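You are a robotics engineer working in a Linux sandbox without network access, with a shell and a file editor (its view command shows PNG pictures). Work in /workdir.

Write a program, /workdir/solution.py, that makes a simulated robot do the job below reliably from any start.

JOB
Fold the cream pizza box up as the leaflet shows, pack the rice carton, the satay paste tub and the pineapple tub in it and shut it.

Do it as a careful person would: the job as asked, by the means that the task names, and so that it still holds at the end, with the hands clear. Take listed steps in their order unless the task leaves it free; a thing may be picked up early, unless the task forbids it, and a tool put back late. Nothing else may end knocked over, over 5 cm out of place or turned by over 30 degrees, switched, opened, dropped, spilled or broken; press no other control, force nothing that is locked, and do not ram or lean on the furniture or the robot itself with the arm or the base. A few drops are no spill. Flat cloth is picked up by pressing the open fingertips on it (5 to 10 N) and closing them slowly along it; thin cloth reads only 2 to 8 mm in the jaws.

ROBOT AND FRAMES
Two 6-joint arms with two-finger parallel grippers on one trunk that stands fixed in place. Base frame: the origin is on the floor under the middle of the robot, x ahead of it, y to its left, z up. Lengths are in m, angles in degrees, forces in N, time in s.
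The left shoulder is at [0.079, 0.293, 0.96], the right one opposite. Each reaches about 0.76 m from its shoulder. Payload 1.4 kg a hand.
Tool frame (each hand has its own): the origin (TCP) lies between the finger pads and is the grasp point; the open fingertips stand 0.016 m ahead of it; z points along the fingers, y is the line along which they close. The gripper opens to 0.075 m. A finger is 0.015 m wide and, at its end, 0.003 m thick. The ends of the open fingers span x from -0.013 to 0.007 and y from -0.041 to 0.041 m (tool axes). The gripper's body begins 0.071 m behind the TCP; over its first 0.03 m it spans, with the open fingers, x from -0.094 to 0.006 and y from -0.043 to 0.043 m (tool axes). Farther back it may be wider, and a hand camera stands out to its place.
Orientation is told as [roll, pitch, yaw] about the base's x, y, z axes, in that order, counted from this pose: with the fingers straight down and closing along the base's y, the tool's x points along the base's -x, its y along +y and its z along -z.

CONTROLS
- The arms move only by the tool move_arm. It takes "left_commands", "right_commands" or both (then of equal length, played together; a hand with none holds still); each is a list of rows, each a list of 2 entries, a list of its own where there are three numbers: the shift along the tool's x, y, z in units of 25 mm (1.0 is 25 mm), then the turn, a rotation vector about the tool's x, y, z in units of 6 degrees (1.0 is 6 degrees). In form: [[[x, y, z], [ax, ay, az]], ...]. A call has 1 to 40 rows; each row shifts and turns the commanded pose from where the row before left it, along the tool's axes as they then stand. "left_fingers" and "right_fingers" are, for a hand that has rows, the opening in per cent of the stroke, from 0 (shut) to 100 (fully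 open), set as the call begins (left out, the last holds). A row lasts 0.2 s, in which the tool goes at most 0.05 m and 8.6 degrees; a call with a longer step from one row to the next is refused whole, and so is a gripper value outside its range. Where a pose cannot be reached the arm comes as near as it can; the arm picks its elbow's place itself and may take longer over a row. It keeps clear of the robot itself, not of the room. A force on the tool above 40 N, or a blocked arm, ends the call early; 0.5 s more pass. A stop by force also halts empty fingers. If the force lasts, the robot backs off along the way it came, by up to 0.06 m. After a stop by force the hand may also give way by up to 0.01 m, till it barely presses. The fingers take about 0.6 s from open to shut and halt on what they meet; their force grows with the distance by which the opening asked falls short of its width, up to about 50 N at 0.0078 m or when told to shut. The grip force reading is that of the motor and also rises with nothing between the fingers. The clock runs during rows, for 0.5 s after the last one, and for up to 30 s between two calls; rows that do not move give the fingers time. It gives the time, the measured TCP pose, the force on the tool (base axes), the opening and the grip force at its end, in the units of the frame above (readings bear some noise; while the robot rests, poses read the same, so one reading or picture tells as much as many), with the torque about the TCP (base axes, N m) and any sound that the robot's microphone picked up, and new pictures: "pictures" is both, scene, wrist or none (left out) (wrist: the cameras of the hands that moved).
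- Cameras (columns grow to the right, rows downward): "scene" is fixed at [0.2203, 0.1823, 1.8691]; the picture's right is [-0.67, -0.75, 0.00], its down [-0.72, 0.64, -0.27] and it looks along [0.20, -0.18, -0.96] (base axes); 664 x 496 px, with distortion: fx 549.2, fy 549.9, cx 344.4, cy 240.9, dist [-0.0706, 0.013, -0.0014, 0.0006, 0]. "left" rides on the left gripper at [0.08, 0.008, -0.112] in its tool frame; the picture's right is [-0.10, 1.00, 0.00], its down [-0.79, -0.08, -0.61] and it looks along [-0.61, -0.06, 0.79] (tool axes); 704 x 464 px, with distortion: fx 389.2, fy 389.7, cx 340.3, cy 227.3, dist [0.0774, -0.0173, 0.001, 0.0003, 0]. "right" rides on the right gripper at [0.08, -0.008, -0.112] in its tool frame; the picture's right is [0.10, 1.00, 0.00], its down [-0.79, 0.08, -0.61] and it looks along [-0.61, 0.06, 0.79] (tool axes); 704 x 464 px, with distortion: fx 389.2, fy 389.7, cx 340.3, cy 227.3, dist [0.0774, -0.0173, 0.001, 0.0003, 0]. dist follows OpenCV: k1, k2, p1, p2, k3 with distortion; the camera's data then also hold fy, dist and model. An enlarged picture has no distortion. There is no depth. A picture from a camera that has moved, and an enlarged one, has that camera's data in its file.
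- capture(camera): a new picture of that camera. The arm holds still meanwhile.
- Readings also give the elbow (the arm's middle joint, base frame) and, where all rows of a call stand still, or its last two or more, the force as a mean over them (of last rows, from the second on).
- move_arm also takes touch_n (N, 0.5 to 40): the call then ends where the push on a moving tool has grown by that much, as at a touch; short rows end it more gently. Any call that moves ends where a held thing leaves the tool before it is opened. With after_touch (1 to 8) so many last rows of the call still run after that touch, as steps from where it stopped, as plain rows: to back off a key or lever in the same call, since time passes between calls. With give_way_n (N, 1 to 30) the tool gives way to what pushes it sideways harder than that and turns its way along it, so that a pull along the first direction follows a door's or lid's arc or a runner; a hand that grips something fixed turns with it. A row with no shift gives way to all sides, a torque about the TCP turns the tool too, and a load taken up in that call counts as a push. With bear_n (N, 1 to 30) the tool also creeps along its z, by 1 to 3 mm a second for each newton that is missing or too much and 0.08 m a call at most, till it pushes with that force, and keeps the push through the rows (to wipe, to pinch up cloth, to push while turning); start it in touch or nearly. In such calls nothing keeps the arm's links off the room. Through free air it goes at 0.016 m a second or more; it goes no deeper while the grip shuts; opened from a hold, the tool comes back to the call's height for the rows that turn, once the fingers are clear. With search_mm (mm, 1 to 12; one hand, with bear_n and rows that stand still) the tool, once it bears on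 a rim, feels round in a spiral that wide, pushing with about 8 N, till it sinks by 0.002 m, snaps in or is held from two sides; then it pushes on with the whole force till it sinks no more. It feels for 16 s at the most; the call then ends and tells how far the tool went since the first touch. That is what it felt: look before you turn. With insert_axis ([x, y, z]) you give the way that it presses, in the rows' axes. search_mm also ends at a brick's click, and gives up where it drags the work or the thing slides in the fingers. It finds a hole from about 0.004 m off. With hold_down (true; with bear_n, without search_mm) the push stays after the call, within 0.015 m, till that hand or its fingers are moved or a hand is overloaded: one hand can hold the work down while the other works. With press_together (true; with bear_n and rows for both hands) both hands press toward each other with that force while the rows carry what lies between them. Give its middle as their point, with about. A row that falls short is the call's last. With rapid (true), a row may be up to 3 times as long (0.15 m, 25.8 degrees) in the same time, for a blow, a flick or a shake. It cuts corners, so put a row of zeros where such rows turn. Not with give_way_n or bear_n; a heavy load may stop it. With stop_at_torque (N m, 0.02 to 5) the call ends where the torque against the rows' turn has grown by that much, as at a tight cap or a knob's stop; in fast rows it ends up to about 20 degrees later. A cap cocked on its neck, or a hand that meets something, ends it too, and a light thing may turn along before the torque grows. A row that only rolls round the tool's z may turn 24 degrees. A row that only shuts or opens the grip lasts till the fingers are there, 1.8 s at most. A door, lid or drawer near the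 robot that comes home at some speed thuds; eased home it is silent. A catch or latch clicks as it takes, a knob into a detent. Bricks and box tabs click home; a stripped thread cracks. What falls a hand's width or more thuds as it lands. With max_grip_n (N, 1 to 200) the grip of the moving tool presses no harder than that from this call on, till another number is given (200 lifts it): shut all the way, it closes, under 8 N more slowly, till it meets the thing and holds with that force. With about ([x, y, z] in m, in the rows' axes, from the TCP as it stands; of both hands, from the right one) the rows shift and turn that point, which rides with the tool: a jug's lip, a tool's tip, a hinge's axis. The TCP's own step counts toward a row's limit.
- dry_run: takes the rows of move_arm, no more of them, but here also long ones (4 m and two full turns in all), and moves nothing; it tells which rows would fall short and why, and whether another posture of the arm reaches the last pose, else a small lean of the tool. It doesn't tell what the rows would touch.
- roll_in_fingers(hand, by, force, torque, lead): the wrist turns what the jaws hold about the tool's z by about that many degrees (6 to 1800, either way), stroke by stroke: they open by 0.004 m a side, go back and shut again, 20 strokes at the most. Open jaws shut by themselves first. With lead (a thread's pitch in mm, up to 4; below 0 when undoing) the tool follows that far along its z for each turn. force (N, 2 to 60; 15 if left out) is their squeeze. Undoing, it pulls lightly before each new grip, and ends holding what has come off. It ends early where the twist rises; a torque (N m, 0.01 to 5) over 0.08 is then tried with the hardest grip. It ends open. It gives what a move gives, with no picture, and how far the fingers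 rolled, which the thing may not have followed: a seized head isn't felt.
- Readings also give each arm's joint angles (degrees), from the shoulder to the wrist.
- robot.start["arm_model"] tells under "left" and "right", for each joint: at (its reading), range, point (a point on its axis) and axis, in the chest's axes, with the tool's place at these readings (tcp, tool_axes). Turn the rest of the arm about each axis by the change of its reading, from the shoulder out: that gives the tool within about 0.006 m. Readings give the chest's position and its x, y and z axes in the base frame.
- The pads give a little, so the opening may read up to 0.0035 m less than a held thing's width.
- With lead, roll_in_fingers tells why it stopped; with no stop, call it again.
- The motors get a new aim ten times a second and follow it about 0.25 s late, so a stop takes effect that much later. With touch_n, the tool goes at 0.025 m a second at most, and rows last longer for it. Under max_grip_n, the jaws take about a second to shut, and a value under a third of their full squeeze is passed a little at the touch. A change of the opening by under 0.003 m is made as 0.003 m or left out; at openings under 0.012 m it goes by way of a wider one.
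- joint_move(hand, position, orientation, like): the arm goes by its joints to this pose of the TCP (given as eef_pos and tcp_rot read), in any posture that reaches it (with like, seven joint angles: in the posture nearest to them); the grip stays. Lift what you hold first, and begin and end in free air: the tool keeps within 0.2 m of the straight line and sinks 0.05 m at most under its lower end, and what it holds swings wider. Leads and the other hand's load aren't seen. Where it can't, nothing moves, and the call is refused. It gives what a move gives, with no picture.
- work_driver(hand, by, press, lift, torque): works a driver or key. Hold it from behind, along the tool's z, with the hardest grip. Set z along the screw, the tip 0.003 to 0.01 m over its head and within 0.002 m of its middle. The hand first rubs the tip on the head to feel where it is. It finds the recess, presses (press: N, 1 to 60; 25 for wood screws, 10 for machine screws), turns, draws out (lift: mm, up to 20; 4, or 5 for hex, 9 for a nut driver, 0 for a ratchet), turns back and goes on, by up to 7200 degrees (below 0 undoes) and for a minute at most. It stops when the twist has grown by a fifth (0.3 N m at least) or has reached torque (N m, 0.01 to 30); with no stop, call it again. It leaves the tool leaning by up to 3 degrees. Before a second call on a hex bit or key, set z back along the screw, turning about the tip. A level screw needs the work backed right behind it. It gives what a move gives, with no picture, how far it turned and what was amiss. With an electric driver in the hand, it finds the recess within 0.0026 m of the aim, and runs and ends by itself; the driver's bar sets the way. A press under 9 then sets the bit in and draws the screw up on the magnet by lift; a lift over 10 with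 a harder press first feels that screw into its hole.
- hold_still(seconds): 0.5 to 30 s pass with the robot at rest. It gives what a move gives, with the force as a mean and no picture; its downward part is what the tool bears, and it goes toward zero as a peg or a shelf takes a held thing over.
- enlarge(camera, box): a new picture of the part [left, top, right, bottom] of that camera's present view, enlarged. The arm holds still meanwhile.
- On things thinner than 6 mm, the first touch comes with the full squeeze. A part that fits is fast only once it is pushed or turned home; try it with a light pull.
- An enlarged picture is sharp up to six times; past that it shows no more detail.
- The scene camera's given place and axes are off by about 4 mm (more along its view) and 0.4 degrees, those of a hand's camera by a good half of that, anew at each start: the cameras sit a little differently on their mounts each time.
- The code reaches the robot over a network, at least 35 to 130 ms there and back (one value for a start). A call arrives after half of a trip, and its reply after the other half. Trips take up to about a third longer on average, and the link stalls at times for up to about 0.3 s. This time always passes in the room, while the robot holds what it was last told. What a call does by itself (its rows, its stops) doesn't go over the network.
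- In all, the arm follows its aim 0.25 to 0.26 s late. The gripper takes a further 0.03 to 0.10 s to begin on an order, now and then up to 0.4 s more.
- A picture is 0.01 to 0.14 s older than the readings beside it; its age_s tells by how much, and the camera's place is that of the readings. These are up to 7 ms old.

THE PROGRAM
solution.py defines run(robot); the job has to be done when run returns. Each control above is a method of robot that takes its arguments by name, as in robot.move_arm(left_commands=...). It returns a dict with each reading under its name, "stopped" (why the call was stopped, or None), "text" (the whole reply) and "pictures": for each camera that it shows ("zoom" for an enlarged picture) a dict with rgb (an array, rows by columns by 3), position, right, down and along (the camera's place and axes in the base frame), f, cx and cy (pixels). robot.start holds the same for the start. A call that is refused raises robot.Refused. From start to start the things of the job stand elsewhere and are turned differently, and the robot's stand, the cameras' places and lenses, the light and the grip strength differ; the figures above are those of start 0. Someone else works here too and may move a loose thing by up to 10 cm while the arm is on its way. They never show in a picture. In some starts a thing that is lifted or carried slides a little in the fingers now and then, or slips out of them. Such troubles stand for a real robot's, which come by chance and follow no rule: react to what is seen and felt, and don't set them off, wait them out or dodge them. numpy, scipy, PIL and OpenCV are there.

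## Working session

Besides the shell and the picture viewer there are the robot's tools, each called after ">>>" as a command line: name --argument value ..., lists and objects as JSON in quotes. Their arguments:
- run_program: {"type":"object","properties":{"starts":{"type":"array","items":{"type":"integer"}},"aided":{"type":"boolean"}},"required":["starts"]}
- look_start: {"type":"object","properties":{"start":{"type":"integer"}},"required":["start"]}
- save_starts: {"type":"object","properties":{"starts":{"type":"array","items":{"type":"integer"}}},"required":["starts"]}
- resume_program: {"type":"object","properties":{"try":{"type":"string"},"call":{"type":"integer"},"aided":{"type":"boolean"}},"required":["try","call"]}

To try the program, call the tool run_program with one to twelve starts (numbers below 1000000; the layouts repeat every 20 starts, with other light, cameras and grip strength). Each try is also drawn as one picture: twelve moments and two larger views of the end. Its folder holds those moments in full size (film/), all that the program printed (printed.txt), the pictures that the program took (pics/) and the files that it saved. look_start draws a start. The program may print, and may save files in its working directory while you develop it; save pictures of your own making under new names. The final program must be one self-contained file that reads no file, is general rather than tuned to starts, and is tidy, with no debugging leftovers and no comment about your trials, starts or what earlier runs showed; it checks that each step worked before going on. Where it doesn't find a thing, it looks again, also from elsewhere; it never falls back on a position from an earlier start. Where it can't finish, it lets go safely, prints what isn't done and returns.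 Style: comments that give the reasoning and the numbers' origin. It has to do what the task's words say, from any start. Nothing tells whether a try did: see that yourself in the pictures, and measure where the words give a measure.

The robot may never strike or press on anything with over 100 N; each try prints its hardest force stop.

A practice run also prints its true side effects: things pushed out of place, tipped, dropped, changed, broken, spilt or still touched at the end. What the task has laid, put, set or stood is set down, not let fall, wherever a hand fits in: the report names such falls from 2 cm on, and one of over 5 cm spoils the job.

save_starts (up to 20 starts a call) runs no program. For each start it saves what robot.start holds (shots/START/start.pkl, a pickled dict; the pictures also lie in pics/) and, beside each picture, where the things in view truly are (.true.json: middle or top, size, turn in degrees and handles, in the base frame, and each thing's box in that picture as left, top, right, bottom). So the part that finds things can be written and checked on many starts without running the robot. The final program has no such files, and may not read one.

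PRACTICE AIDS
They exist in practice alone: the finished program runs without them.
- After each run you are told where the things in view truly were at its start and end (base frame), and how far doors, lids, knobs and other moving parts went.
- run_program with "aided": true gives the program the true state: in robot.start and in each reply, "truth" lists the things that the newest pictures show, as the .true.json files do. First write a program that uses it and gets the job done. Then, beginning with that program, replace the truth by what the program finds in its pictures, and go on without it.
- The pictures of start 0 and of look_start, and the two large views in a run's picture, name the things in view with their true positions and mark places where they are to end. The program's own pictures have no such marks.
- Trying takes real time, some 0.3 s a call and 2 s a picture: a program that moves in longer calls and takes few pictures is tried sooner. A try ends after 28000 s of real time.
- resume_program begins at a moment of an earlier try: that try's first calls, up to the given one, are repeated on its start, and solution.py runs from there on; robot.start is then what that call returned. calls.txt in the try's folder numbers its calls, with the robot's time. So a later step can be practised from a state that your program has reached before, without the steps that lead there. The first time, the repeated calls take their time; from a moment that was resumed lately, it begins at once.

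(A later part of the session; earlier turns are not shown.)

```bash
cd /workdir; cat dev/base.py dev/arm.py dev/e17.py
```

```text
import numpy as np, cv2, pickle
from scipy.spatial.transform import Rotation as Rot
np.set_printoptions(precision=4,suppress=True,linewidth=200)
R0=np.diag([-1.,1,-1])
def rpy(r,p,y): return Rot.from_euler('xyz',[r,p,y],degrees=True).as_matrix()@R0
def to_rpy(R): return Rot.from_matrix(R@R0).as_euler('xyz',degrees=True)
def rv(axis,deg): 
    a=np.array(axis,float); return Rot.from_rotvec(a/np.linalg.norm(a)*np.radians(deg)).as_matrix()
def ang(A,B): return np.degrees(Rot.from_matrix(A.T@B).magnitude())
A=np.array
import builtins
def print(*a):
    with open('log.txt','a') as f: builtins.print(*a,file=f)
class Bot:
    def __init__(s,robot,cmd=None):
        s.r=robot; s.last=robot.start; s.n=0; s.T={}
        s.cmd=cmd or {h:s.pose(h) for h in ('left','right')}
        s.note(robot.start)
    def note(s,r):
        t=r.get('truth')
        if t:
            if isinstance(t,dict): t=t['things']
            s.new=[]
            for x in t:
                n=x['name'].replace('cream pizza ','');n=n.replace('box ','') if n!='box' else n
                s.T[n]=x; s.new.append(n)
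    def extra(s):
        for l in s.last['text'].split('\n'):
            if not l.startswith(('t:','left_','right_','chest','left joints allow','right joints allow')): print('   >>',l)
    def pose(s,h): return A(s.last[h+'_eef_pos']),rpy(*s.last[h+'_tcp_rot'])
    def rows(s,h,way):
        p,R=s.cmd[h]; out=[]
        for q,Q in way:
            out.append([list(R.T@(q-p)/0.025),list(np.degrees(Rot.from_matrix(R.T@Q).as_rotvec())/6)]); p,R=q,Q
        return out
    def line(s,a,b,step=0.03,dang=7,n=None):
        (p,R),(q,Q)=a,b
        n=n or max(1,int(np.ceil(max(np.linalg.norm(q-p)/step,ang(R,Q)/dang))))
        w=Rot.from_matrix(R.T@Q).as_rotvec()
        return [(p+(q-p)*k/n,R@Rot.from_rotvec(w*k/n).as_matrix()) for k in range(1,n+1)]
    def play(s,ways,fingers={},**kw):
        if len(ways)==1:
            for h,w in ways.items(): ways={h:[x for a,c in zip([s.cmd[h]]+w,w) for x in s.line(a,c,0.048,8.3)]}
        n=max(len(w) for w in ways.values())
        ways={h:w+[w[-1]]*(n-len(w)) for h,w in ways.items()}
        for i in range(0,n,40):
            a={h+'_commands':s.rows(h,w[i:i+40]) for h,w in ways.items()}
            for h,f in fingers.items(): a[h+'_fingers']=f
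            k=dict(kw)
            if i+40<n: k.pop('pictures',None)
            s.last=s.r.move_arm(**a,**k); s.note(s.last); s.extra()
            for h,w in ways.items(): s.cmd[h]=w[i:i+40][-1]
            with open('data.pkl','ab') as fo: pickle.dump((dict(s.cmd),{k:v for k,v in s.last.items() if k not in ('pictures','truth','text')}),fo)
            if s.last['stopped']:
                print('STOP',s.last['stopped'])
                for h in ways: s.cmd[h]=s.pose(h)
                break
        return s.last
    def go(s,h,p,R=None,f=None,step=0.03,**kw):
        R=s.cmd[h][1] if R is None else R
        return s.play({h:s.line(s.cmd[h],(A(p,float),R),step)},{} if f is None else {h:f},**kw)
    def show(s,h,tag=''):
        p,R=s.pose(h); c,C=s.cmd[h]
        print(tag,h,'t',s.last['t'],'pos',p,'err mm',np.round((p-c)*1000,1),'rot',np.round(np.degrees(Rot.from_matrix(R@C.T).as_rotvec()),1),'F',s.last[h+'_ft_force'],'gap',s.last[h+'_finger_gap'])
    def save(s,name,pic):
        cv2.imwrite(name+'.png',pic['rgb'][...,::-1]); pickle.dump(pic,open(name+'.pkl','wb'))
    def snap(s,cam,name=None):
        r=s.r.capture(camera=cam); s.note(r); pic=r['pictures'][cam]
        if name: s.save(name,pic)
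        return pic
    def zoom(s,P,rad,name=None,cam='scene'):
        c=s.r.start['pictures'][cam] if cam=='scene' and 'scene' in s.r.start['pictures'] else s.snap(cam)
        uv=project(c,A([P],float))[0]; d=np.linalg.norm(A(P)-c['position']); w=rad*c['f']/d; H,W=c['rgb'].shape[:2]
        b=[max(0,uv[0]-w*W/H),max(0,uv[1]-w),min(W,uv[0]+w*W/H),min(H,uv[1]+w)]
        r=s.r.enlarge(camera=cam,box=[int(x) for x in b]); s.note(r); pic=r['pictures']['zoom']
        if name: s.save(name,pic)
        return pic
    def crop(s,cam,box,name):
        r=s.r.enlarge(camera=cam,box=box); s.note(r); s.save(name,r['pictures']['zoom'])
    def angles(s,tag=''):
        b=s.T['box']
        print(tag,'box',b['centre'],b['yaw'],b['tilt'],' '.join(f"{''.join(w[0] for w in k.split()).upper()}={v['now']:.0f}" for k,v in s.T.items() if 'now' in v and k in s.new and abs(v['now'])>0.6),'| unseen',','.join(''.join(w[0] for w in k.split()).upper() for k,v in s.T.items() if ('now' in v or k=='box') and k not in s.new))
def project(c,P):
    X=(P-c['position'])@A([c['right'],c['down'],c['along']]).T
    x,y=X[...,0]/X[...,2],X[...,1]/X[...,2]
    if 'dist' in c:
        k1,k2,p1,p2,k3=c['dist']; r=x*x+y*y; g=1+k1*r+k2*r*r+k3*r**3
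        x,y=x*g+2*p1*x*y+p2*(r+2*x*x),y*g+p1*(r+2*y*y)+2*p2*x*y
    return np.stack([c['f']*x+c['cx'],c.get('fy',c['f'])*y+c['cy']],-1)
def unit(v): v=A(v,float); return v/np.linalg.norm(v)
def tool(z,xh):
    z=unit(z); x=unit(A(xh,float)-z*(z@A(xh,float))); return np.stack([x,np.cross(z,x),z],1)
UP=A([0,0,1.])
class Frame:
    def __init__(s,c,yaw):
        s.c=A([c[0],c[1],0.74]); s.R=rv(UP,yaw); s.ex,s.ey=s.R[:,0],s.R[:,1]; s.yaw=yaw
    def P(s,x,y,z=0): return s.c+s.R@A([x,y,z])/1000
    def inv(s,p): return np.round(s.R.T@(p-s.c)*1000,1)
def sind(a): return np.sin(np.radians(a))
def cosd(a): return np.cos(np.radians(a))
def at(P,R,tip): return P-R@A(tip)
CAL={14:{'left':([-0.29,-0.62,-0.09,0.74,0.5,1.82],[0,.17,-.07,1.33,.51,-.23],[4.34,-2.08,-1.1,-.08,-.03,.04]),
         'right':([0.37,0.08,-0.09,0.06,1.18,-0.71],[0,.1,-.14,.77,.63,0],[-0.02,-0.29,0.18,.04,-.29,0])},
     10:{'left':([1.49,-3.29,4.1,-2.52,1.44,-0.1],[0,.54,-.99,1.68,-.09,-.06],[-2.76,.17,1.06,.19,-.03,0]),
         'right':([.09,-1.92,1.25,-1.15,.76,4.07],[0,.24,.15,.34,.52,-.06],[-1.57,.86,.4,-.24,-.39,0])}}
class CBot(Bot):
    """Bot in true coordinates."""
    def __init__(s,robot,cal):
        super().__init__(robot); s.cal={h:[A(x,float) for x in v] for h,v in cal.items()}
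        s.trim={h:np.zeros(6) for h in cal}; s.want={h:s.true(h) for h in cal}
    def dq(s,h,q):
        p,R,J=fk(h,q); G=J.T@np.r_[0,0,-10,np.cross(R@A([-.044,0,-.1]),[0,0,-10])]
        return s.cal[h][0]+s.cal[h][1]*G
    def q(s,h): return ik(h,*s.pose(h))[0]
    def true(s,h):
        q=s.q(h); return fk(h,q+s.dq(h,q))[:2]
    def aim(s,h,p,R,f=(0,0,0),tip=(0,0,0)):
        q,m,reach,_=ik(h,p,R)
        if m<0 or reach<0: print('!! unreachable',h,q.round(0),round(reach,3))
        J=fk(h,q)[2]; f=A(f,float)
        return fk(h,q-s.dq(h,q)+s.trim[h]+np.degrees(J.T@np.r_[f,np.cross(R@A(tip,float),f)]/KQ))[:2]
    def move(s,h,way,f=None,step=0.03,hold=0,**kw):
        """way: list of (p,R[,force,tip])"""
        if isinstance(way,tuple): way=[way]
        cmds=[]; a=s.cmd[h]
        for w in way:
            c=s.aim(h,*w); cmds+=s.line(a,c,step); a=c
        s.want[h]=way[-1][:2]
        r=s.play({h:cmds+[cmds[-1]]*hold},{} if f is None else {h:f},**kw)
        if 'other arm' in r['text'] or r['stopped'] and 'touch_n' not in kw: raise SystemError('short')
        return r
    def settle(s,h,n=2,tol=0.0007,**kw):
        for k in range(n):
            p,R=s.want[h]; t,T=s.true(h)
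            if np.linalg.norm(p-t)<tol and ang(R,T)<0.5: break
            s.trim[h]=np.clip(s.trim[h]+0.8*(ik(h,p,R)[0]-ik(h,t,T)[0]),-1.5,1.5); s.move(h,(p,R),**kw)
    def servo(s,h,way,tip,tol=.003,n=3,fmax=14,each=None,gain=.8,**kw):
        off=ik(h,*s.cmd[h])[0]+s.dq(h,s.q(h))-ik(h,*s.true(h))[0]
        for i,(p,R) in enumerate(w[:2] for w in way):
            q=ik(h,p,R)[0]
            for k in range(n):
                s.play({h:s.line(s.cmd[h],fk(h,q-s.dq(h,q)+off)[:2],.02)},**kw)
                if s.last['stopped'] or 'out of reach' in s.last['text']: raise SystemError('short')
                t,T=s.true(h); e=np.linalg.norm(t+T@A(tip)-p-R@A(tip))
                new=off+gain*(q-ik(h,t,T)[0]); f=np.linalg.lstsq(fk(h,q)[2].T,KQ*np.radians(new),rcond=None)[0][:3]
                off=new*min(1,fmax/np.linalg.norm(f))
                if e<tol: break
            if each: each(i,k)
    def tips(s,h,F,tag=''):
        p,R=s.true(h); g=s.last[h+'_finger_gap']
        print(tag,h[0],'t',s.last['t'],'tip-',F.inv(p+R@A([0,-g/2,.016])),'tip+',F.inv(p+R@A([0,g/2,.016])),'z',(F.R.T@R[:,2]).round(2),'F',(F.R.T@A(s.last[h+'_ft_force'])).round(1),'gap',g,'grip',s.last[h+'_grip_force'])
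def things(r): return r['truth']['things'] if isinstance(r['truth'],dict) else r['truth']
def hand(F,lean,toward,spin):
    d=F.R@A([cosd(toward),sind(toward),0]); c=F.R@A([cosd(spin),sind(spin),0])
    return rv(np.cross(UP,d),lean)@tool(-UP,c)
T0=[0,0,.016]
def hold(b,h,P,R,N,side=(0,0,0)):
    H=lambda z,n:(at(P+UP*z,R,T0),R,-UP*n+A(side)*n/N,T0)
    b.move(h,H(.06,0),0); b.move(h,H(.009,0)); b.settle(h); b.move(h,[H(0,0),H(0,5)],step=.004); b.move(h,H(0,N),step=.01)
def rep(b,F,n,*names):
    for h,p in b.last.get('pictures',{}).items(): b.save(h[0]+n,p)
    bx=b.T['box']; print('  ##',n,' '.join(f"{k}={b.T[TRUE[k]]['now']}{'' if TRUE[k] in b.new else '?'}" for k in names),'box',F.inv(A(bx['centre'])),bx['yaw'],bx['tilt'])
def run(robot):
    b=CBot(robot,CAL[14]); F=true_frame(things(robot.start)); h='right'
    def Re(t,az=90): d=F.R@A([cosd(az),sind(az),0]); return tool(d*sind(t)-UP*cosd(t),np.cross(UP,d))
    tip2=[0,-.0375,.015]
    def E(t,y,z,fy=0,fz=0,x=103,az=90,fx=0): R=Re(t,az); return at(F.P(x,-y,z),R,tip2),R,F.ey*fy+UP*fz+F.ex*fx,tip2
    arc=[E(4+10,83.5+58.5*cosd(a),1+58.5*sind(a),3.5*cosd(a)+1.5*sind(a),-3.5*sind(a)+1.5*cosd(a)) for a in (10,20,30,40,45)]
    def U(a,r=39,y=68,n=0): o=2+6*sind(a); return E(55,y,1.5+r*sind(a)-o*cosd(a),0,n*cosd(a),x=81.5+r*cosd(a)+o*sind(a),fx=-n*sind(a))
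    angs=list(range(10,171,10))
    RP=Re(45); tp=[.006,0,.015]
    def S(a,n=0):
        r=np.interp(a,[0,60,100,180],[32,32,37,39]); x=max(r*cosd(a),47*cosd(a))+3*sind(a); return at(F.P(81.5+x,-35,max(5,1.5+r*sind(a)-3*cosd(a))),RP,tp),RP,n*(UP*cosd(a)-F.ex*sind(a)),tp
    P=F.P(5,10,3); hold(b,'left',P,pick_holder('left',P,24,arc+[U(a,n=8) for a in (10,50)]+[S(a,7) for a in (60,90,120,150,170)],.02,F,pts=np.vstack([cloud(F,{'side+':a},['side+','bear+','fear+']) for a in (90,120,150,175)])),24); b.tips('left',F)
    t=14; f=3.5
    b.move(h,[E(t,170,90),E(t,148,30)],100)
    b.move(h,E(t,148,12)); b.settle(h,3)
    b.move(h,[E(t,148,1),E(t,148,1,0,-2)],step=.003)
    b.move(h,E(t,142,.5,f,-2),step=.004)
    b.move(h,arc,step=.05,pictures='wrist'); rep(b,F,'ea','side+','fear+')
    b.move(h,[E(20,170,70),E(55,155,40,x=118)],pictures='wrist'); rep(b,F,'ez','side+','fear+')
    b.move(h,E(55,150,5,x=118)); b.settle(h,3)
    b.move(h,E(55,120,3.5,x=118),step=.01)
    b.move(h,E(55,105,2.5,0,-1,x=118),step=.01)
    b.move(h,E(55,78,2.5,3.5,0,x=118),step=.006,pictures='wrist'); b.tips(h,F); rep(b,F,f'in','side+','fear+')
    def each(i,k): b.tips(h,F,f'{i} {k}'); rep(b,F,f'{b.last["t"]:.0f}','side+','fear+')
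    b.servo(h,[U(a,y=72) for a in angs[:4]],tip2,each=each,pictures='wrist')
    def rel(tag):
        b.move(h,[E(55,62,10,x=140)] if tag=='rel' else [S(a) for a in range(int(top),19,-20)]+[(S(0)[0]+F.ex*.012,RP)],pictures='wrist'); rep(b,F,tag,'side+','fear+')
    rel('rel'); b.move(h,(S(0)[0]+F.ex*.015+UP*.01,RP),0)
    for top,wait in ((85,0),(85,60),(170,0)):
        b.servo(h,[S(a) for a in list(range(35,top,12))+[top]],tp,each=each,pictures='wrist')
        if wait: robot.hold_still(seconds=30); robot.hold_still(seconds=30); b.snap(h); each(0,0)
        rel(f'rel{top}_{wait}')
```

```bash
cd /workdir; cat dev/vk.py dev/model.py dev/kin.py
```

```text
# vectorised kinematics, clearance
def dot(a,b): return (a*b).sum(-1)
def col(a): return A(a)[...,None]
def mv(R,v): return np.einsum('...ij,...j->...i',R,A(v,float))
SG={'left':1,'right':-1}; OTHER={'left':'right','right':'left'}
QLO,QHI=A([-148,-88,2,-88,2,-118]),A([173,118,175,88,178,118])
def vik(h,p,R):
    sg=SG[h]; B=A([0.06,0.3*sg,0.96]); x,z=R[...,0],R[...,2]; W=p-OFF*x-L4*z
    az=np.arctan2(W[...,1]-B[1],W[...,0]-B[0]); r=np.stack([np.cos(az),np.sin(az),0*az],-1); n=np.cross(UP,r)
    side=np.arcsin(np.clip(dot(z,n),-1,1)); pit=np.arctan2(dot(z,r),-z[...,2])
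    u=col(np.sin(pit))*r-col(np.cos(pit))*UP; a5=col(np.cos(pit))*r+col(np.sin(pit))*UP
    d=W-L3*u-B-0.02*r; dr,dz=dot(d,r),d[...,2]; D=np.hypot(dr,dz); reach=L1+L2-D; D=np.minimum(D,L1+L2-1e-6)
    al=np.arccos(np.clip((L1*L1+D*D-L2*L2)/(2*L1*D),-1,1)); q2=np.pi/2-np.arctan2(dz,dr)-al
    fa=np.arctan2(dr-L1*np.sin(q2),dz-L1*np.cos(q2))%(2*np.pi); q3=fa-q2+np.radians(13.76)
    q6=np.arctan2(dot(np.cross(a5,x),z),-dot(a5,x))
    q=np.degrees(np.stack([-sg*az,q2,q3,np.pi-pit-q2-q3,np.pi/2+sg*side,sg*q6],-1))
    return q,np.minimum(np.minimum(q-QLO,QHI-q).min(-1),reach*400)
def vfk(h,q):
    """link frames [(origin, axes)] x4 and the Jacobian"""
    sg=SG[h]; B=A([0.06,0.3*sg,0.96]); q=A(q,float); az=-sg*q[...,0]; r=np.stack([cosd(az),sind(az),0*az],-1); n=np.cross(UP,r)
    way=lambda a:col(sind(a))*r+col(cosd(a))*UP
    S=B+0.02*r; E=S+L1*way(q[...,1]); f=way(q[...,1]+q[...,2]-13.76); J4=E+L2*f
    u=way(q[...,1:4].sum(-1)); a5=np.cross(u,n); W=J4+L3*u
    side=sg*(q[...,4]-90); z=col(cosd(side))*u+col(sind(side))*n; t=sg*q[...,5]
    x=-col(cosd(t))*a5+col(sind(t))*np.cross(z,a5); p=W+OFF*x+L4*z
    fr=lambda x,z:np.stack([x,np.cross(z,x),z],-1)
    J=np.stack([np.concatenate([np.cross(a,p-o),a+0*p],-1) for a,o in ((-sg*UP,B),(n,S),(n,E),(n,J4),(sg*a5,W),(-sg*z,W))],-1)
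    return [(J4,fr(np.cross(n,f),f)),(W,fr(-a5,u)),(W,fr(-a5,z)),(p,fr(x,z))],J
def loaded(h,q,f,tip):
    L,J=vfk(h,q); f=A(f,float)+0*L[3][0]
    return q+np.degrees(np.einsum('...ij,...i->...j',J,np.concatenate([f,np.cross(mv(L[3][1],tip),f)],-1))/KQ)
CAPS=[(0,0,[-35,-35,-250],[-15,7,-35],35),(0,0,[0,-9,9],[-5,11,7],39),(1,0,[-5,21,-54],[-15,-9,-24],28),(1,0,[-72,0,-1],[8,0,-2],33),(2,0,[0,0,0],[0,0,60],30),
 (3,0,[-91,-46,-83],[-91,46,-83],3),(3,0,[-44,-44,-96],[-44,44,-96],3),(3,0,[-4,-45,-77],[-4,45,-77],3),(3,0,[-91,-46,-83],[-4,-45,-77],3),(3,0,[-91,46,-83],[-4,45,-77],3),(3,0,[-21,0,-134],[79,0,-118],6),(3,0,[86,0,-110],[97,0,-124],12)]
for s in (-1,1): CAPS+=[(3,s,[8,2*s,18],[-3,16*s,-48],2),(3,s,[-3,4*s,14],[-88,11*s,-48],2),(3,s,[13,29*s,-43],[-96,24*s,-53],2),(3,s,[0,3*s,14],[-96,24*s,-53],2),(3,s,[5,3*s,14],[10,27*s,-45],2)]
_CL=A([c[0] for c in CAPS]); _CS=A([c[1] for c in CAPS]); _CP=A([[c[2],c[3]] for c in CAPS])/1000.; _CR=A([c[4] for c in CAPS])/1000.
def vcaps(h,q,g):
    L,_=vfk(h,q); O=np.stack([l[0] for l in L],-2)[...,_CL,:]; Q=np.stack([l[1] for l in L],-3)[...,_CL,:,:]; P=_CP.copy(); P[:,:,1]+=(_CS*g/2)[:,None]
    return (np.einsum('...cij,ckj->...cki',Q,P)+O[...,None,:]).astype(np.float32)
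def segdist(a0,a1,b0,b1):
    d1,d2,r=a1-a0,b1-b0,a0-b0
    a,e,f,c,b=dot(d1,d1)+1e-12,dot(d2,d2)+1e-12,dot(d2,r),dot(d1,r),dot(d1,d2)
    s=np.clip((b*f-c*e)/(a*e-b*b+1e-14),0,1); t=np.clip((b*s+f)/e,0,1); s=np.clip((b*t-c)/a,0,1)
    return np.linalg.norm(r+d1*s[...,None]-d2*t[...,None],axis=-1)
def vapart(a,b):
    return (segdist(a[...,:,None,0,:],a[...,:,None,1,:],b[...,None,:,0,:],b[...,None,:,1,:])-_CR[:,None]-_CR[None]).min((-1,-2))
def hands(F,leans,towards,spins):
    g=A([(l,t,s) for l in leans for t in (towards if l else towards[:1]) for s in spins],float)
    d=lambda a:np.stack([cosd(a),sind(a),0*a],-1)@F.R.T; c=d(g[:,2])
    return g,Rot.from_rotvec(np.cross(UP,d(g[:,1]))*col(g[:,0]),degrees=True).as_matrix()@np.stack([c,np.cross(-UP,c),-UP+0*c],-1)
LOWPTS=A([(-94,y,-36) for y in (-24,24)]+[(7,y,-48) for y in (-26,26)]+[(x,y,-60) for x in (-94,6) for y in (-43,43)]+[(100,y,z) for y in (-21,21) for z in (-105,-135)])/1000
def pick_holder(h,P,N,ways,gap,F,want=.02,verbose=True,pts=None):
    """orientation for a finger that presses at P with N while the other hand goes along ways"""
    g,R=hands(F,(0,10,20,30,40,50),range(0,360,20),range(0,360,20)); p=P-mv(R,[0,0,.016]); q,m=vik(h,p,R)
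    ok=(m>6)&((p[:,2,None]+R[:,2]@LOWPTS.T).min(1)>.755)
    g,R,p,q=g[ok],R[ok],p[ok],q[ok]; qc=loaded(h,q,[0,0,-N],[0,0,.016]); off=np.linalg.norm(vfk(h,qc)[0][3][0]-p,axis=1)
    o=OTHER[h]; qs=[]
    for w in ways:
        qw,mw=vik(o,w[0],w[1]); qs.append(qw)
        if len(w)>2: qs.append(loaded(o,qw,w[2],w[3]))
    cw=vcaps(o,A(qs),gap); best=None
    for i in np.argsort(off):
        if np.minimum(qc[i]-QLO,QHI-qc[i]).min()<2 or body_gap(h,vcaps(h,A([q[i],qc[i]]),0)).min()<0: continue
        if pts is not None and hand_gap(p[i],R[i],0,pts)<.006: continue
        d=vapart(vcaps(h,A([q[i],qc[i]]),0)[:,None],cw[None]).min()
        if best is None or d>best[0]: best=d,i
        if d>want: break
    d,i=best
    if verbose: print('holder',g[i],'clear',round(d*1000),'off',round(off[i]*1000))
    return R[i]
def body_gap(h,C):
    P=C[...,3:,:,:]; r=_CR[3:,None]
    plate=np.hypot(np.maximum(P[...,0]-.163,0),np.maximum(P[...,2]-.865,0))-r
    post=np.hypot(np.maximum(np.hypot(P[...,0]-.06,abs(P[...,1])-.3)-.125,0),np.maximum(P[...,2]-1.0,0))-r
    return np.minimum(plate,post).min((-1,-2))
from scipy.spatial import ConvexHull
def _planes(v):
    e=ConvexHull(A(v,float)/1000).equations; return np.unique(e.round(6),axis=0).astype(np.float32)
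def _box(x,y,z): return [(a,b,c) for a in x for b in y for c in z]
FINGER=[(6,0,16),(-6,0,16),(6,3,16),(-6,3,16),(7,0,-52),(7,25,-52),(-94,0,-35),(-94,0,-52),(-94,20,-35),(-94,25,-52)]
_FING=_planes(FINGER); _REST=[_planes(_box((-94,6),(-43,43),(-55,-101))),_planes(_box((-76,-12),(-32,32),(-101,-200))),_planes(_box((68,102),(-22,22),(-100,-138))),_planes(_box((-20,70),(-9,9),(-114,-142)))]
def hand_gap(p,R,gap,pts,skip=None):
    """least distance of the points to the hand, for each pose"""
    X=np.einsum('...ji,...mj->...mi',R,pts-p[...,None,:]).astype(np.float32); d=lambda E,X:(X@E[:,:3].T+E[:,3]).max(-1)
    Y=X.copy(); Y[...,1]=abs(Y[...,1])-gap/2; f=d(_FING,Y)
    if skip is not None: f=np.where(np.linalg.norm(X-A(skip[0],np.float32),axis=-1)<skip[1],1,f)
    return np.min([f]+[d(E,X) for E in _REST],0).min(-1)
TH=3.0
def _sym(half): return half+[(-x,y) for x,y in half[::-1]]
def _panels():
    X,Y=A([1.,0,0]),A([0,1.,0]); P={}
    P['base']=(None,None,None,_sym([(81.5,-86.5),(81.5,86.5)]))
    P['front']=('base',(0,-86.5),-X,_sym([(83,-131.7),(83,-92),(81.5,-86.5)]))
    P['top']=('front',(0,-131.5),-X,_sym([(78.7,-138.5),(78.7,-131.5)]))
    P['inner']=('top',(0,-138.5),-X,_sym([(28,-181.5),(30,-184.5),(60,-184.5),(62,-181.5),(75.8,-181.5),(78.7,-138.5)]))
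    P['back']=('base',(0,86.5),X,_sym([(81.5,86.5),(81.5,131.7)]))
    P['lid']=('back',(0,131.5),X,_sym([(77.5,131.5),(77.5,294.6)]))
    P['flap']=('lid',(0,294.6),X,_sym([(72,294.6),(60.5,331)]))
    for s,n in ((-1,'-'),(1,'+')):
        m=lambda pts:[(s*x,y) for x,y in pts][::s]
        P['side'+n]=('base',(s*81.5,0),-s*Y,m([(81.5,-83.5),(126.3,-83.5),(126.3,83.5),(81.5,83.5)]))
        P['fear'+n]=('side'+n,(s*104,-83.3),-X,m([(84.5,-142),(115,-142),(124.7,-122),(124.7,-83.5),(84.5,-83.5)]))
        P['bear'+n]=('side'+n,(s*104,83.3),X,m([(84.5,83.5),(124.7,83.5),(124.7,115.5),(115,135.3),(84.5,135.3)]))
        P['wing'+n]=('lid',(s*77,213),-s*Y,m([(77,138),(84.5,139.3),(92,144.3),(99,152.5),(106.5,164.3),(113.7,178.7),(113.7,273),(77,286.7)]))
    return P
PANELS=_panels()
TRUE={'front':'front wall','top':'wall top','inner':'inner wall','back':'back wall','lid':'lid','flap':'lid flap','side-':'left side','side+':'right side','fear-':'left front ear','fear+':'right front ear','bear-':'left back ear','bear+':'right back ear','wing-':'left lid wing','wing+':'right lid wing'}
def posed(angles):
    """panel -> (R,t): flat blank coordinates (mm) into the box frame"""
    T={}
    for n,(par,piv,ax,_) in PANELS.items():
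        if par is None: T[n]=(np.eye(3),np.zeros(3)); continue
        R,t=T[par]; Q=rv(ax,angles.get(n,0.)); p=A([*piv,TH/2]); T[n]=(R@Q,t+R@(p-Q@p))
    return T
def _inside(poly,q):
    x,y=q[...,0],q[...,1]; c=np.zeros(x.shape,bool)
    for (x0,y0),(x1,y1) in zip(poly,poly[1:]+poly[:1]):
        if y0!=y1: c^=((y0>y)!=(y1>y))&(x<x0+(y-y0)*(x1-x0)/(y1-y0))
    return c
def outline(step=4.,clear=5.):
    """points on the blank's free edges: panel, flat xy, outward normal"""
    out=[]
    for n,(_,_,_,poly) in PANELS.items():
        for a,b in zip(poly,poly[1:]+poly[:1]):
            a,b=A(a,float),A(b,float); L=np.linalg.norm(b-a)
            if L<6: continue
            t=(b-a)/L; nn=A([t[1],-t[0]]); k=int((L-3)/step)+1
            for s in (np.arange(k)+.5)/k*(L-3)+1.5:
                q=a+t*s
                if not any(_inside(P[3],A([q+nn*d for d in (1,clear/2,clear)])).any() for P in PANELS.values()): out.append((n,q,nn))
    return [o[0] for o in out],A([o[1] for o in out]),A([o[2] for o in out])
def _grid(poly,step=8.):
    v=A(poly,float); lo,hi=v.min(0),v.max(0)
    g=np.stack(np.meshgrid(np.arange(lo[0]+step/2,hi[0],step),np.arange(lo[1]+step/2,hi[1],step)),-1).reshape(-1,2)
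    e=[a+(b-a)*t for a,b in zip(v,np.roll(v,-1,0)) for t in np.linspace(0,1,int(np.linalg.norm(b-a)/4)+1,endpoint=False)]
    q=np.r_[g[_inside(poly,g)],e]; return np.c_[q,np.full(len(q),TH/2)]
GRID={n:_grid(P[3]) for n,P in PANELS.items()}
def cloud(F,angles,names=None):
    return F.c+np.vstack([GRID[n]@Q.T+t for n,(Q,t) in posed(angles).items() if names is None or n in names])@F.R.T/1000
def fk_model(m,q):
    """Frames by the start's arm model; returns TCP, R (base frame, chest at z .96)."""
    R=np.eye(3); t=np.zeros(3)
    for i in range(7):
        ax=A(m['axis'][i])
        if not ax.any(): continue
        Q=rv(ax,q[i]-m['at'][i]); p=A(m['point'][i])
        t=t+R@(p-Q@p); R=R@Q
    return R@A(m['tcp'])+t+A([0,0,.96]),R@A(m['tool_axes']).T
L1,L2,L3,L4,OFF=0.264,0.2522,0.074,0.1665,0.0437
def ik(h,p,R):
    """joint angles (6) as the robot reads them, margin (deg, m), and link points"""
    sg=1 if h=='left' else -1
    B=A([0.06,0.3*sg,0.96]); W=p-OFF*R[:,0]-L4*R[:,2]
    az=np.arctan2(W[1]-B[1],W[0]-B[0]); r=A([np.cos(az),np.sin(az),0]); n=A([-r[1],r[0],0]); z=R[:,2]
    side=np.arcsin(np.clip(z@n,-1,1)); pit=np.arctan2(z@r,-z[2])   # pit: 0 down, + outward
    u=np.sin(pit)*r+A([0,0,-np.cos(pit)]); a5=np.cos(pit)*r+A([0,0,np.sin(pit)])
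    J4=W-L3*u; S=B+0.02*r; d=J4-S; dr,dz=d@r,d[2]; D=np.hypot(dr,dz)
    reach=L1+L2-D; Dc=min(D,L1+L2-1e-6)
    al=np.arccos(np.clip((L1*L1+Dc*Dc-L2*L2)/(2*L1*Dc),-1,1)); q2=np.pi/2-np.arctan2(dz,dr)-al
    E=S+L1*(np.sin(q2)*r+A([0,0,np.cos(q2)])); f=J4-E; fa=np.arctan2(f@r,f[2])
    q3=np.degrees(fa-q2)+13.76; q4=180-np.degrees(pit)-np.degrees(q2)-q3
    q6=np.degrees(np.arctan2(np.cross(-a5,R[:,0])@(-z),-a5@R[:,0]))
    q=A([-sg*np.degrees(az),np.degrees(q2),q3,q4,90+sg*np.degrees(side),sg*q6])
    lo=A([-148,-88,2,-88,2,-118]); hi=A([173,118,175,88,178,118])
    return q,min((q-lo).min(),(hi-q).min()),reach,(S,E,J4,W)
def fk(h,q):
    """TCP pose and Jacobian (about the TCP) for six joint readings."""
    sg=1 if h=='left' else -1
    B=A([0.06,0.3*sg,0.96]); az=-sg*q[0]; r=A([cosd(az),sind(az),0]); n=A([-r[1],r[0],0])
    S=B+0.02*r; E=S+L1*(sind(q[1])*r+cosd(q[1])*UP); fa=q[1]+q[2]-13.76
    J4=E+L2*(sind(fa)*r+cosd(fa)*UP); pit=180-q[1]-q[2]-q[3]
    u=sind(pit)*r-cosd(pit)*UP; a5=cosd(pit)*r+sind(pit)*UP; W=J4+L3*u
    side=sg*(q[4]-90); z=cosd(side)*u+sind(side)*n
    x=rv(-z,sg*q[5])@(-a5); R=np.stack([x,np.cross(z,x),z],1); p=W+OFF*x+L4*z
    J=A([np.r_[np.cross(a,p-o),a] for a,o in ((-sg*UP,B),(n,S),(n,E),(n,J4),(sg*a5,W),(-sg*z,W))]).T
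    return p,R,J
KQ=A([80,80,80,10,10,10.])
def pushing(h,p,R,f,at=(0,0,0)):
    """command that makes the tool, resting at (p,R), push with f at the tool point at"""
    q=ik(h,p,R)[0]; J=fk(h,q)[2]
    return fk(h,q+np.degrees(J.T@np.r_[f,np.cross(R@A(at),f)]/KQ))[:2]
```

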